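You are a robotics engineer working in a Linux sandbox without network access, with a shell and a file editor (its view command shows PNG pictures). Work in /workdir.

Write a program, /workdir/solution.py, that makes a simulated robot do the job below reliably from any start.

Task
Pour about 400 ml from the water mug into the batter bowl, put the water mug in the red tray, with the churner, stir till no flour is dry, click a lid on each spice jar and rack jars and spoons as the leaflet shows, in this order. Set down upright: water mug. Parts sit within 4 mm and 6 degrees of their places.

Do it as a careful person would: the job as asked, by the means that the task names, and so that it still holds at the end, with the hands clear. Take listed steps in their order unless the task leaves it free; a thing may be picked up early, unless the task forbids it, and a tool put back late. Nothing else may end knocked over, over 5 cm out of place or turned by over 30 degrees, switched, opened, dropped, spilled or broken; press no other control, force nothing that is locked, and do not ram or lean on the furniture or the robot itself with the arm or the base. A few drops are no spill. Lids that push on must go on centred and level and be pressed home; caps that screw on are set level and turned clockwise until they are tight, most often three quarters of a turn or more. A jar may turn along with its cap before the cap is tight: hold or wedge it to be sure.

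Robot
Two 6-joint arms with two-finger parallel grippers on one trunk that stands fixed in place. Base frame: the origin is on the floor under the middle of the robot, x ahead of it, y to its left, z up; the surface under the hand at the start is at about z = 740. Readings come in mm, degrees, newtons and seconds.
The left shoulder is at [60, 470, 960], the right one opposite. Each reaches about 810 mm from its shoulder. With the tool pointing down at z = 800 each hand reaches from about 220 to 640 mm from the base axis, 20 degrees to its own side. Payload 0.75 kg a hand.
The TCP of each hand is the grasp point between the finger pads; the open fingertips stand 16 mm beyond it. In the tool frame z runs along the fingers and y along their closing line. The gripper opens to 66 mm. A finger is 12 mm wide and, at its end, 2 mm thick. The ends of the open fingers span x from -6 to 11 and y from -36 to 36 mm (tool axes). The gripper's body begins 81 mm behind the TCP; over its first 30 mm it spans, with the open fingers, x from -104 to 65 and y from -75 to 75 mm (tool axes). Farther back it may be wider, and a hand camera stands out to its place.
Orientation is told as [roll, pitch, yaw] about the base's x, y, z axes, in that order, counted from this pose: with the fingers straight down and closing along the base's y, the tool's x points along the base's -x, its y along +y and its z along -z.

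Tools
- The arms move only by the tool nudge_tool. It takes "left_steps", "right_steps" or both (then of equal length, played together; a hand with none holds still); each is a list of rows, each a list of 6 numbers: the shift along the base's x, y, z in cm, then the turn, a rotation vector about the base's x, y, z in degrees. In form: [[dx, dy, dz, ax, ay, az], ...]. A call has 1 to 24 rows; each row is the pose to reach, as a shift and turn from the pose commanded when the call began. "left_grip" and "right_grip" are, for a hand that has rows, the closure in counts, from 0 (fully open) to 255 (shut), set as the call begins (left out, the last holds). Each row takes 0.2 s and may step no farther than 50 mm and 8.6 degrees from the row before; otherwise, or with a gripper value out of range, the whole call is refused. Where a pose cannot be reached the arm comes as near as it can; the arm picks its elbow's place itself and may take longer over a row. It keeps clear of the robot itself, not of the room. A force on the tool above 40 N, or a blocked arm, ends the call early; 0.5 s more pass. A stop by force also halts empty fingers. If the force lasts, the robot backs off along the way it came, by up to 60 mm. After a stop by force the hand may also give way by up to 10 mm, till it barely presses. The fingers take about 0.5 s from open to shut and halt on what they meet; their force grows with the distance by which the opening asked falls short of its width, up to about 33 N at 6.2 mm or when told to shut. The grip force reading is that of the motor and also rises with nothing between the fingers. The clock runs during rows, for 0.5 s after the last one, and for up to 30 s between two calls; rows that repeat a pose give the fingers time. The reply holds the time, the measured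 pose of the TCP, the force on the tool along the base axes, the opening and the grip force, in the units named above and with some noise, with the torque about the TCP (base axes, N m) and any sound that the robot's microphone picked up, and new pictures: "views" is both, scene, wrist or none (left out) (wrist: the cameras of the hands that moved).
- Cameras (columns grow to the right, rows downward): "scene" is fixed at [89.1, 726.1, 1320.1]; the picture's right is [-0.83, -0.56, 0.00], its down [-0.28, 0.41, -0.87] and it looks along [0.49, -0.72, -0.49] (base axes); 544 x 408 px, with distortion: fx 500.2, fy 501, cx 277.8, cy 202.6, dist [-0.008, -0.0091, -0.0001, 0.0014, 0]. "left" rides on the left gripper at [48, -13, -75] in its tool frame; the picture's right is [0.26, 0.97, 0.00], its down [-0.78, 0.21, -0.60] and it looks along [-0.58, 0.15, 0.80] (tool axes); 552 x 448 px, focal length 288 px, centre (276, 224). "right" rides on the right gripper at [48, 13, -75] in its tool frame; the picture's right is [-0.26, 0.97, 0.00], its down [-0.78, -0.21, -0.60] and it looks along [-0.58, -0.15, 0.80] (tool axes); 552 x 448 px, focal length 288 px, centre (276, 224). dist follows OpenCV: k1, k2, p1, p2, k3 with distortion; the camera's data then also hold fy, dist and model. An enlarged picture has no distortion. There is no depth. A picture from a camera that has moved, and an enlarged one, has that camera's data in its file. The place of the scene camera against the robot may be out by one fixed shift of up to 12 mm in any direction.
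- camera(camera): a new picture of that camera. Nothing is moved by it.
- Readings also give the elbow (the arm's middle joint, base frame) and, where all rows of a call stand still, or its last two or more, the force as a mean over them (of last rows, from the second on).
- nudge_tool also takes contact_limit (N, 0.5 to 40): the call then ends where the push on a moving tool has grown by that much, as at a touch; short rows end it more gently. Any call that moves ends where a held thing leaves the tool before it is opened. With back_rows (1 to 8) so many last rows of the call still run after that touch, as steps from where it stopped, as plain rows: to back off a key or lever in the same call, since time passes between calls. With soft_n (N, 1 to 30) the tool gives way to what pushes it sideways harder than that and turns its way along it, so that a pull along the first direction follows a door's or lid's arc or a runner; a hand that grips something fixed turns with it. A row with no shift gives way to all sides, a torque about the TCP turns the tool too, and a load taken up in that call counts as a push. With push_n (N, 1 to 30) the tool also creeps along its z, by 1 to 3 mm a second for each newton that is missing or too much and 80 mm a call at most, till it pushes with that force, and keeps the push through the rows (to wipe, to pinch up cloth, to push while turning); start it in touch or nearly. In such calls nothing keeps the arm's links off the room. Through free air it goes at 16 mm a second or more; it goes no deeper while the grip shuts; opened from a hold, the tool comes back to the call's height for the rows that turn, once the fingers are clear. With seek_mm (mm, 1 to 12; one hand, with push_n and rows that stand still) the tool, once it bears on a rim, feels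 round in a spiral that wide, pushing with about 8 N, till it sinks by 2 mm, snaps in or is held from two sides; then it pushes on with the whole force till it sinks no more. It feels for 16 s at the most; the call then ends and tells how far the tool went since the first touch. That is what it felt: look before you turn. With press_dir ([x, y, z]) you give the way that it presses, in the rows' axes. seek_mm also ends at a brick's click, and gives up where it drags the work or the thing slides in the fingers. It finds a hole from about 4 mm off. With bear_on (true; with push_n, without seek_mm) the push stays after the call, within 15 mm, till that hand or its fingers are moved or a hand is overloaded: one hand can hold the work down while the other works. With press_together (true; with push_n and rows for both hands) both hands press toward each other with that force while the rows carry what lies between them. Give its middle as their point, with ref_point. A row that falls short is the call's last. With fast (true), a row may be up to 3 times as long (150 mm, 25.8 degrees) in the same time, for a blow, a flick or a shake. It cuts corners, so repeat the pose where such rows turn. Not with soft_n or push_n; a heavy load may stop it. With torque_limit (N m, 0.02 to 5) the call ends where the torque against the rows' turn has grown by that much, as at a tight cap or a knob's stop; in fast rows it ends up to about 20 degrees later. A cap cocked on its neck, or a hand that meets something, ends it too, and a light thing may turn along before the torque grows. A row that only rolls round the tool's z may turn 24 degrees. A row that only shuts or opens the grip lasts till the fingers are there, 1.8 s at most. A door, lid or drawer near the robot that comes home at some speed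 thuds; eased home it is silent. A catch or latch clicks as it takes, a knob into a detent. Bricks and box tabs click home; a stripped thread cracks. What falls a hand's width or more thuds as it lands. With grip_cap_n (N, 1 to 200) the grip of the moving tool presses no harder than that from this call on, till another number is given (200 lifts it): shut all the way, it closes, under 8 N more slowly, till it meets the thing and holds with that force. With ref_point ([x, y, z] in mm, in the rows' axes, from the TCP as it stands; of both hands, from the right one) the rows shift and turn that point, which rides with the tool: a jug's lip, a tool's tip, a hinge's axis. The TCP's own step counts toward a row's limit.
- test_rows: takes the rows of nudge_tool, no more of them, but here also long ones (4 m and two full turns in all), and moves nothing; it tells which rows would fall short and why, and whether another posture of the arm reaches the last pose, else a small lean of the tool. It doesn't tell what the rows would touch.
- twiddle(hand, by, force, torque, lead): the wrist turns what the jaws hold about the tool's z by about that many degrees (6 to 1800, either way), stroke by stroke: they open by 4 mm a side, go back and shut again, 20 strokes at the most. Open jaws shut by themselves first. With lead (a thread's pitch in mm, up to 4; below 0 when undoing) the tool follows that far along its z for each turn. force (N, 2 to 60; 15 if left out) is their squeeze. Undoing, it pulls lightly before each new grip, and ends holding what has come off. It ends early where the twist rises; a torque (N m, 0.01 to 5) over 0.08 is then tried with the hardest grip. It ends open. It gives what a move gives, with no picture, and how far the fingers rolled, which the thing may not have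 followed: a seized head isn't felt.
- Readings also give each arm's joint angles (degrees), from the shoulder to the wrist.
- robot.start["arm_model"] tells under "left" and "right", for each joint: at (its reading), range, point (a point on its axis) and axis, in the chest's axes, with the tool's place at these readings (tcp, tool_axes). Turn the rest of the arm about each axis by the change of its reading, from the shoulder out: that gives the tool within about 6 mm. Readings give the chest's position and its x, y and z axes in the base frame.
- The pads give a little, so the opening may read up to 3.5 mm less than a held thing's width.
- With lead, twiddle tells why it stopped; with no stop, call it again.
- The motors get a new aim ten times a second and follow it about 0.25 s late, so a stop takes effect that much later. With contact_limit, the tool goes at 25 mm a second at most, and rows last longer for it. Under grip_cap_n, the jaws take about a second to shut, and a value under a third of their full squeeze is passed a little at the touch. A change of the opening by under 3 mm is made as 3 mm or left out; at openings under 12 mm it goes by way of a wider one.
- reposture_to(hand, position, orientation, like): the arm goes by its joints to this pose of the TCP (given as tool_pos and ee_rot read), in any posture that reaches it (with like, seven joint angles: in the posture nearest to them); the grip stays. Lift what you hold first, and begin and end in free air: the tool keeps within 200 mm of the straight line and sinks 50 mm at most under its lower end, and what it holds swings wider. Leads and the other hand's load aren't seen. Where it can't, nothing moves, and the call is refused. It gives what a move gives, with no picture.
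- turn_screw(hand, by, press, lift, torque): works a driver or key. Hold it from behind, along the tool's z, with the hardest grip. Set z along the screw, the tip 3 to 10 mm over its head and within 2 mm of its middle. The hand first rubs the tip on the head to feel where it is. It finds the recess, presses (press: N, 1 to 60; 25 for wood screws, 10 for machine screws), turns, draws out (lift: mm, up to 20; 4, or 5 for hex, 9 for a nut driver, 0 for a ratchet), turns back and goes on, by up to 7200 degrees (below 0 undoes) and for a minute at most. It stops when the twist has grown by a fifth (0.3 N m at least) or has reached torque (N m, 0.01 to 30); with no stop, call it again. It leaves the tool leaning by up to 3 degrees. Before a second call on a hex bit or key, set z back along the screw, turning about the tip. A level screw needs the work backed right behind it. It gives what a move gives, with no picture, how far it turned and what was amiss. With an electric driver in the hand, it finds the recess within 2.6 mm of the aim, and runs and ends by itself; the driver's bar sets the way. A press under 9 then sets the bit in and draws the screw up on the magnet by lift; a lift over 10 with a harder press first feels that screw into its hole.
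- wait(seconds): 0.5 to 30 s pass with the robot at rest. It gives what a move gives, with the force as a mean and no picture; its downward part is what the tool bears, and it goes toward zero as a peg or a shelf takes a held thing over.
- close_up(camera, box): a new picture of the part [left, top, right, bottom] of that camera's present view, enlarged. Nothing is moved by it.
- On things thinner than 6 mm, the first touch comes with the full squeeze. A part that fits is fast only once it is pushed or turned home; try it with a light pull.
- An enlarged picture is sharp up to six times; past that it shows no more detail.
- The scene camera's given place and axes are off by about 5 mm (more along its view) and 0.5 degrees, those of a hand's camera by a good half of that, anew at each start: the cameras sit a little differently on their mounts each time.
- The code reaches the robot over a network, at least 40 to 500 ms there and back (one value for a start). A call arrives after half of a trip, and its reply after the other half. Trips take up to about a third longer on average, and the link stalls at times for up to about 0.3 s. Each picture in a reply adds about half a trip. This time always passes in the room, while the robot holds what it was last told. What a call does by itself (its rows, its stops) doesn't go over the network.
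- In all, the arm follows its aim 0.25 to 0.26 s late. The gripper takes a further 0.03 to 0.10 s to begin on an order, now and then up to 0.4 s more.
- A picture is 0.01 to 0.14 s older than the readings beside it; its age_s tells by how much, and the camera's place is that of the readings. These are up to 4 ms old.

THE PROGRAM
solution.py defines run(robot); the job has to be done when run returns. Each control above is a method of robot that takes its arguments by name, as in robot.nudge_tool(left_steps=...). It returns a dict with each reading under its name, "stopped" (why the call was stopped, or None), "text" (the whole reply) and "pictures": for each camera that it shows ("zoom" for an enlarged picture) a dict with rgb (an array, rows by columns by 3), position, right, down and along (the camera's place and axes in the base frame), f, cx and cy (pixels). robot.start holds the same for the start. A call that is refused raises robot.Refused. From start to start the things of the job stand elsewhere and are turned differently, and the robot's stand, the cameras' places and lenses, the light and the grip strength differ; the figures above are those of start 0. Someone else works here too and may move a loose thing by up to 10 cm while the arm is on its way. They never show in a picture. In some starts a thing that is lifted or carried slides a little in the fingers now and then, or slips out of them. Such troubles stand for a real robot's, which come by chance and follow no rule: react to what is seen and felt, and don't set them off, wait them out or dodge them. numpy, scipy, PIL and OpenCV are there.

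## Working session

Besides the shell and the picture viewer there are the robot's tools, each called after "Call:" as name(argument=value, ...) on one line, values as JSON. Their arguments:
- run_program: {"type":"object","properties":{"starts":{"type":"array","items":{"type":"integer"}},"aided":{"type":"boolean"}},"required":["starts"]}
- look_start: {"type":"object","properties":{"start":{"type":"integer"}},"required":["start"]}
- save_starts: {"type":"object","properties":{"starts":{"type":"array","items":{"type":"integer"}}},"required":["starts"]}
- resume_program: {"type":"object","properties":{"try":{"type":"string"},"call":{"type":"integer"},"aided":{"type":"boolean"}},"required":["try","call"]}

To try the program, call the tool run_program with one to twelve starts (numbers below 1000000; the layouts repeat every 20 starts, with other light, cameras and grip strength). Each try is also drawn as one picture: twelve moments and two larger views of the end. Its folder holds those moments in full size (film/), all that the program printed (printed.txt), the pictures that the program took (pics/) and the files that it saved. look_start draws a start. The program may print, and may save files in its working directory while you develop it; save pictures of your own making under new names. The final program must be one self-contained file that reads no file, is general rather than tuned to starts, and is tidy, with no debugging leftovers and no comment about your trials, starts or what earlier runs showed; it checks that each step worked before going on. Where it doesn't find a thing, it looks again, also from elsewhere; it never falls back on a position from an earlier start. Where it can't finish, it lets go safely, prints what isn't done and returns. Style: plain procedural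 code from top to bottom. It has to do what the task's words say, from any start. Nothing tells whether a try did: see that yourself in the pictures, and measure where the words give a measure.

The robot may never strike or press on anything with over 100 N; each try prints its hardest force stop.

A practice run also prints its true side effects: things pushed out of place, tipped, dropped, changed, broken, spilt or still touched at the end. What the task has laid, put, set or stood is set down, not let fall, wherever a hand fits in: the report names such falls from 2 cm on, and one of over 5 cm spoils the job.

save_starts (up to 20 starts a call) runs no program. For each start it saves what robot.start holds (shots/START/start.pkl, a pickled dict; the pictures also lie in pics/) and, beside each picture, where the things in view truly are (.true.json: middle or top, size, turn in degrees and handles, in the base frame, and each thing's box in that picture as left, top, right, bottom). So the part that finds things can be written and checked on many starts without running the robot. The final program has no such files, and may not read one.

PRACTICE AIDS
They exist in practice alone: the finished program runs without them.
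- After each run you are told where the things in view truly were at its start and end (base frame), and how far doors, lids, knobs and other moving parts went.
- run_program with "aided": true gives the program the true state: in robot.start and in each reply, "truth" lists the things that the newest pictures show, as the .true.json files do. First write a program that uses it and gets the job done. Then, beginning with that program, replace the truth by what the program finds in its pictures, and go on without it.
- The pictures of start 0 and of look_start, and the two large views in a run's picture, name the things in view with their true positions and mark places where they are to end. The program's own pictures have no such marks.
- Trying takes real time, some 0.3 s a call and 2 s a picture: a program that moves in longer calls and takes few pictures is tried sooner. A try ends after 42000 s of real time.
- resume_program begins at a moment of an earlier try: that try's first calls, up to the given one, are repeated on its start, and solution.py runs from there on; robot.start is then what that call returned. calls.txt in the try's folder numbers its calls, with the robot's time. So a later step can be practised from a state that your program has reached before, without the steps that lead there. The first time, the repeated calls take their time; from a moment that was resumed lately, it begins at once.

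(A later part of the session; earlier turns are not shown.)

```bash
cd /workdir; ls; wc parts/*.py
```

```text
dev_switch
exp
old3
old4
old5
old6
old7
old8
old9
parts
pics
runs
shots
solution.py
start0
tools
view
    75    208   1752 parts/a_head.py
   278   1583  12214 parts/b_arm.py
   179   1056   8626 parts/c_view.py
   466   3346  24294 parts/d_things.py
    78    727   5640 parts/dbg.py
   311   1798  13934 parts/e_plan.py
   347   2105  15757 parts/f_hands.py
   225   1298  10245 parts/g_batter.py
   248   1382  10663 parts/h_spices.py
    68    277   2498 parts/i_run.py
  2275  13780 105623 total
```

```bash
cd /workdir; cat parts/a_head.py parts/b_arm.py
```

```text
"""Pour, stir, close the spice jars and fill the rack.

Lengths are in mm and angles in degrees, in the robot's base frame.
"""
from itertools import islice, product
from types import SimpleNamespace as Record

import cv2
import numpy as np
from scipy.spatial.transform import Rotation

TABLE = 740.0
UP = np.array([0.0, 0.0, 1.0])

state = Record()


class Trouble(Exception):
    """A step did not work out."""


# ---------------------------------------------------------------- geometry

def rot_z(angle):
    c, s = np.cos(np.radians(angle)), np.sin(np.radians(angle))
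    return np.array([[c, -s, 0], [s, c, 0], [0, 0, 1]])


def rot_y(angle):
    c, s = np.cos(np.radians(angle)), np.sin(np.radians(angle))
    return np.array([[c, 0, s], [0, 1, 0], [-s, 0, c]])


def turn(vector):
    return Rotation.from_rotvec(vector, degrees=True).as_matrix()


def turn_vector(matrix):
    return Rotation.from_matrix(matrix).as_rotvec(degrees=True)


def heading(vector):
    return np.degrees(np.arctan2(vector[1], vector[0]))


def direction(angle):
    return rot_z(angle)[:, 0]


def wrap(angle, period=360):
    return (angle + period / 2) % period - period / 2


def length(vector):
    return np.linalg.norm(vector, axis=-1)


def unit(vector):
    return vector / np.maximum(length(vector), 1e-9)[..., None]


def at(place, height):
    """The point this high above the table over a place."""
    return np.array([place[0], place[1], TABLE + height])


def apart(a, b):
    return float(np.hypot(a[0] - b[0], a[1] - b[1]))


def slopes(function, x, step):
    """A function's value and its Jacobian by finite differences."""
    value = function(x)
    return value, np.array([(function(x + d) - value) / step for d in np.eye(len(x)) * step]).T


# -------------------------------------------------------------- kinematics

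SHOULDER = {'left': np.array([60.0, 470, 960]), 'right': np.array([60.0, -470, 960])}
SIDE = {'left': -1, 'right': 1}
OTHER = {'left': 'right', 'right': 'left'}
UPPER_ARM, ELBOW_BEND, FOREARM, HAND = 305.85, 11.227, 300.0, 199.8
JOINT_MIN = np.array([-170, -100, 19, -170, -100, -170])
JOINT_MAX = np.array([170, 68, 172, 170, 122, 170])
POINTING_DOWN = np.diag([-1.0, 1, -1])
FULL_GAP, FULL_SQUEEZE = 66.0, 200


def tool_axes(azimuth, tilt=0, roll=0):
    """Tool axes: tilted from straight down toward the azimuth, then rolled about the fingers."""
    return rot_z(azimuth) @ rot_y(-tilt) @ POINTING_DOWN @ rot_z(roll)


def links(hand, q):
    """Elbow, wrist and tool axes of the nominal arm."""
    waist = rot_z(SIDE[hand] * q[0])
    elbow = SHOULDER[hand] + waist @ rot_y(q[1] + ELBOW_BEND)[:, 2] * UPPER_ARM
    forearm = waist @ rot_y(q[1] + q[2])
    axes = forearm @ rot_z(SIDE[hand] * q[3]) @ rot_y(q[4]) @ rot_z(SIDE[hand] * q[5])
    return elbow, elbow + forearm[:, 2] * FOREARM, axes


def nominal_pose(hand, q):
    _, wrist, axes = links(hand, q)
    return wrist + axes[:, 2] * HAND, axes


def nominal_joints(hand, point, axes, near):
    """Elbow-up joint angles for a pose, with the wrist nearest to `near`."""
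    side = SIDE[hand]
    wrist = point - axes[:, 2] * HAND - SHOULDER[hand]
    bend = np.arccos(np.clip((wrist @ wrist - UPPER_ARM ** 2 - FOREARM ** 2) / (2 * UPPER_ARM * FOREARM), -1, 1))
    lift = np.degrees(np.arctan2(np.hypot(wrist[0], wrist[1]), wrist[2])
                      - np.arctan2(FOREARM * np.sin(bend), UPPER_ARM + FOREARM * np.cos(bend)))
    bend = np.degrees(bend)
    m = (rot_z(heading(wrist)) @ rot_y(lift + bend)).T @ axes
    choices = [np.array([side * heading(wrist), lift - ELBOW_BEND, bend + ELBOW_BEND,
                         side * heading(s * m[:, 2]), s * np.degrees(np.arccos(np.clip(m[2, 2], -1, 1))),
                         side * heading([-s * m[2, 0], s * m[2, 1]])]) for s in (1, -1)]
    return min(choices, key=lambda q: abs(q[3] - near[3]))


def tool_pose(hand, q=None, errors=None):
    """Where the tool truly is. The errors: joint offsets, shift and tilt of the arm's base."""
    arm = state.arms[hand]
    errors = arm.errors if errors is None else errors
    point, axes = nominal_pose(hand, (arm.q if q is None else q) + errors[:6])
    tilt = turn([errors[9], errors[10], 0])
    return SHOULDER[hand] + errors[6:9] + tilt @ (point - SHOULDER[hand]), tilt @ axes


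def joints_for(hand, point, axes, near=np.zeros(6)):
    """The joint readings at which the tool truly has this pose."""
    errors = state.arms[hand].errors
    back = turn([errors[9], errors[10], 0]).T
    point = SHOULDER[hand] + back @ (point - SHOULDER[hand] - errors[6:9])
    return nominal_joints(hand, point, back @ axes, near) - errors[:6]


def within_limits(q):
    return bool(np.all(q > JOINT_MIN) and np.all(q < JOINT_MAX))


def azimuth_to(hand, place):
    return heading(np.asarray(place)[:2] - SHOULDER[hand][:2])


def nearer_hand(place):
    return min(SIDE, key=lambda hand: apart(SHOULDER[hand], place))


# ------------------------------------------------------------------ motion

JOINT_PLAY = np.array([0.15, 0.8, 0.35, 0.17, 0.3, 0.17])
JOINT_STIFFNESS = np.array([2.0, 5.5, 5.5, 1.5, 1.9, 1.0])  # N m per degree
JOINT_STILL = np.array([0.03, 0.08, 0.05, 0.07, 0.07, 0.2])
BORNE = 12.0  # N: an upward force beyond this is more than friction


def sag(hand, q):
    """How far the shoulder and elbow give under the arm's own weight."""
    elbow, wrist, axes = links(hand, q)
    e, w, t = [(p - SHOULDER[hand]) @ direction(SIDE[hand] * q[0]) / 1000
               for p in (elbow, wrist, wrist + 90 * axes[:, 2])]
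    beyond_elbow = 7.8 * 0.55 * (w - e) + 7.4 * (t - e)
    return np.array([0, 0.15 * (beyond_elbow + (7.8 * 1.7 + 7.4) * e), 0.06 * beyond_elbow, 0, 0, 0])


def read_pose(reply, hand):
    axes = Rotation.from_euler('xyz', reply[hand + '_ee_rot'], degrees=True).as_matrix() @ POINTING_DOWN
    return np.array(reply[hand + '_tool_pos'], float), axes


def take_readings(reply):
    state.snaps += 'snap' in reply['text'].partition('heard')[2]
    for hand, arm in state.arms.items():
        arm.q = np.array(reply[hand + '_joint angles'], float)[[0, 1, 3, 4, 5, 6]]
        finer = nominal_joints(hand, *read_pose(reply, hand), arm.q)
        arm.q = np.where(abs(finer - arm.q) < 0.12, (finer + arm.q) / 2, arm.q)
        arm.gap = float(reply[hand + '_finger_gap'])
        arm.borne = reply[hand + '_wrist_force'][2] > BORNE
    return reply


def in_steps(poses):
    """The poses after the first, with more put in wherever a step is too long for one row."""
    steps = []
    for (point, axes), (next_point, next_axes) in zip(poses, poses[1:]):
        spin = turn_vector(next_axes @ axes.T)
        count = int(max(length(next_point - point) / 47, length(spin) / 8.2)) + 1
        steps += [(point + t * (next_point - point), turn(t * spin) @ axes) for t in np.arange(1, count + 1) / count]
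    return steps


def command(hand, aims, gap=None, **options):
    """Send joint aims as rows, and the opening of the fingers with them."""
    arm = state.arms[hand]
    poses = in_steps([arm.aim] + [nominal_pose(hand, q) for q in aims])
    if gap is not None:
        options[hand + '_grip'] = int(round(255 * (1 - np.clip(gap / FULL_GAP, 0, 1))))
    for first in range(0, len(poses), 24):
        (point, axes), part = arm.aim, poses[first:first + 24]
        options[hand + '_steps'] = [np.r_[(p - point) / 10, turn_vector(r @ axes.T)].tolist() for p, r in part]
        try:
            reply = take_readings(state.robot.nudge_tool(**options))
        except state.robot.Refused as refusal:
            raise Trouble('a move of the %s arm was refused: %s' % (hand, refusal))
        arm.aim = read_pose(reply, hand) if reply['stopped'] else part[-1]
        arm.aim_q = nominal_joints(hand, *arm.aim, arm.q)
        arm.adrift = arm.adrift or bool(reply['stopped']) or 'out of reach' in reply['text']
        if reply['stopped']:
            break
    return reply


def fix_aim(hand, point, axes):
    """Rows count from the last commanded pose, which a stop leaves unsure: command a known one."""
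    arm = state.arms[hand]
    angles = Rotation.from_matrix(axes @ POINTING_DOWN).as_euler('xyz', degrees=True)
    try:
        take_readings(state.robot.reposture_to(hand=hand, position=point.tolist(), orientation=angles.tolist(),
                                               like=np.insert(arm.q, 2, 0).tolist()))
    except state.robot.Refused:
        return
    arm.aim, arm.aim_q = (point, axes), nominal_joints(hand, point, axes, arm.q)
    arm.lag, arm.adrift = np.array([-JOINT_PLAY, JOINT_PLAY]), False


def follow(hand, path, in_touch=False, since=None):
    """Run through joint readings, leading each joint by the lag it shows in its direction of travel.

    That direction is judged from the present readings, or from `since` where a move is made in steps.
    """
    arm = state.arms[hand]
    for first in range(0, len(path), 23):
        start = anchor = arm.q if since is None else since
        aim, sense, aims = arm.aim_q, np.zeros(6), []
        for q in path[first:first + 23]:
            moves = abs(q - anchor) > JOINT_STILL
            sense = np.where(moves, np.sign(q - anchor), sense)
            anchor = np.where(moves, q, anchor)
            lead = np.where(sense > 0, arm.lag[1], arm.lag[0]) - sag(hand, q)
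            aim = np.where(sense != 0, q + lead, aim)
            aims.append(aim)
        reply = command(hand, aims + [aim])
        if reply['stopped']:
            raise Trouble('the %s arm was stopped: %s' % (hand, reply['stopped']))
        if not in_touch and not arm.borne:
            miss = np.clip(q - arm.q, -0.8, 0.8) * (sense != 0)
            weight = np.where(abs(q - start) > 1, 0.5, 0.7)
            arm.lag += weight * miss * np.array([np.where(sense < 0, 1, 0.4), np.where(sense > 0, 1, 0.4)])
            play = np.clip((arm.lag[1] - arm.lag[0]) / 2, 0.6 * JOINT_PLAY, 1.6 * JOINT_PLAY)
            arm.lag = arm.lag.mean(0) + [-play, play]


def eased(count):
    t = np.arange(1, count + 1) / count
    return t * t * (3 - 2 * t)


def row_count(hand, path, speed):
    poses = [nominal_pose(hand, q) for q in path]
    way = sum(max(length(b[0] - a[0]) / 24, length(turn_vector(b[1] @ a[1].T)) / 4.2)
              for a, b in zip(poses, poses[1:]))
    return int(np.ceil(way / speed)) + 1


def swing(hand, goal, speed=1.0):
    """Move evenly in joint space."""
    start = state.arms[hand].q
    count = row_count(hand, np.linspace(start, goal, 7), speed)
    follow(hand, [start + t * (goal - start) for t in eased(count)])


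def joint_path(hand, poses, near):
    """Joint readings for a run of tool poses, each next to the one before."""
    path = [near]
    for point, axes in poses:
        path.append(joints_for(hand, point, axes, path[-1]))
    return path[1:]


def straight_path(hand, point, axes, shares):
    start, start_axes = tool_pose(hand)
    spin = turn_vector(axes @ start_axes.T)
    return joint_path(hand, [(start + t * (point - start), turn(t * spin) @ start_axes) for t in shares], state.arms[hand].q)


def slide(hand, point, axes, speed=1.0, in_touch=False):
    """Move the tool along a straight line, unless that would flip the wrist."""
    count = row_count(hand, straight_path(hand, point, axes, np.linspace(0, 1, 4)), speed)
    path = straight_path(hand, point, axes, eased(count))
    if abs(path[-1][3]) > 100:
        swing(hand, joints_for(hand, point, axes), speed)
    else:
        follow(hand, path, in_touch)


def step_to(hand, point, axes, in_touch=False, since=None):
    follow(hand, [joints_for(hand, point, axes, state.arms[hand].q)], in_touch, since)


def settle(hand, point, axes, across, height, offset=np.zeros(3), way=UP):
    """Correct until a point of the tool, given by its offset, is where this pose puts it.

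    The miss is judged in height and across a line that rises along `way`. Sticky joints get more leeway.
    A tool that touches something just short of the pose stays a little higher.
    """
    arm = state.arms[hand]
    for leeway in (1, 1, 1.2, 1.4, 1.7, 2, 2.3, 2.6):
        now, now_axes = tool_pose(hand)
        miss = now + now_axes @ offset - point - axes @ offset
        if arm.borne and miss[2] > 7:
            arm.adrift = True
            raise Trouble('something is under the %s hand' % hand)
        if arm.borne and miss[2] > -2:
            point = point + (max(miss[2], 0) + 1.2) * way
        elif length(miss - miss[2] * way) < leeway * across and abs(miss[2]) < leeway * height:
            break
        step_to(hand, point, axes)
    return point


def set_gap(hand, gap, squeeze=FULL_SQUEEZE):
    """Work the fingers, the arm at rest."""
    command(hand, [state.arms[hand].aim_q] * (4 if squeeze == FULL_SQUEEZE else 7), gap=gap, grip_cap_n=squeeze)


def bear_down(hand, force, rest):
    """Push straight down at the TCP, by aiming each joint beyond the aim `rest` that it had at the touch."""
    arm = state.arms[hand]
    levers = slopes(lambda q: nominal_pose(hand, q)[0], arm.q, 0.01)[1]
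    goal = rest + np.degrees(levers.T @ (-force * UP)) / 1000 / JOINT_STIFFNESS
    command(hand, [arm.aim_q + t * (goal - arm.aim_q) for t in (0.3, 0.6, 0.85, 1, 1, 1)])


def start_arms(robot):
    state.robot, state.snaps = robot, 0
    state.arms = {hand: Record(errors=np.zeros(17), lag=np.array([-JOINT_PLAY, JOINT_PLAY]), load=None, adrift=True,
                               table_colour=np.array([-0.19, -0.13, 5.0])) for hand in SIDE}
    take_readings(robot.start)
    for hand, arm in state.arms.items():
        point, axes = read_pose(robot.start, hand)
        arm.lens = robot.start['pictures'][hand]
        arm.mount = (axes.T @ (arm.lens['position'] - point), axes.T @ camera_axes(arm.lens))
        arm.aim, arm.aim_q = (point, axes), arm.q
        fix_aim(hand, point + 10 * UP, POINTING_DOWN)


def camera_axes(picture):
    u, _, v = np.linalg.svd(np.c_[picture['right'], picture['down'], picture['along']])
    return u @ v
```

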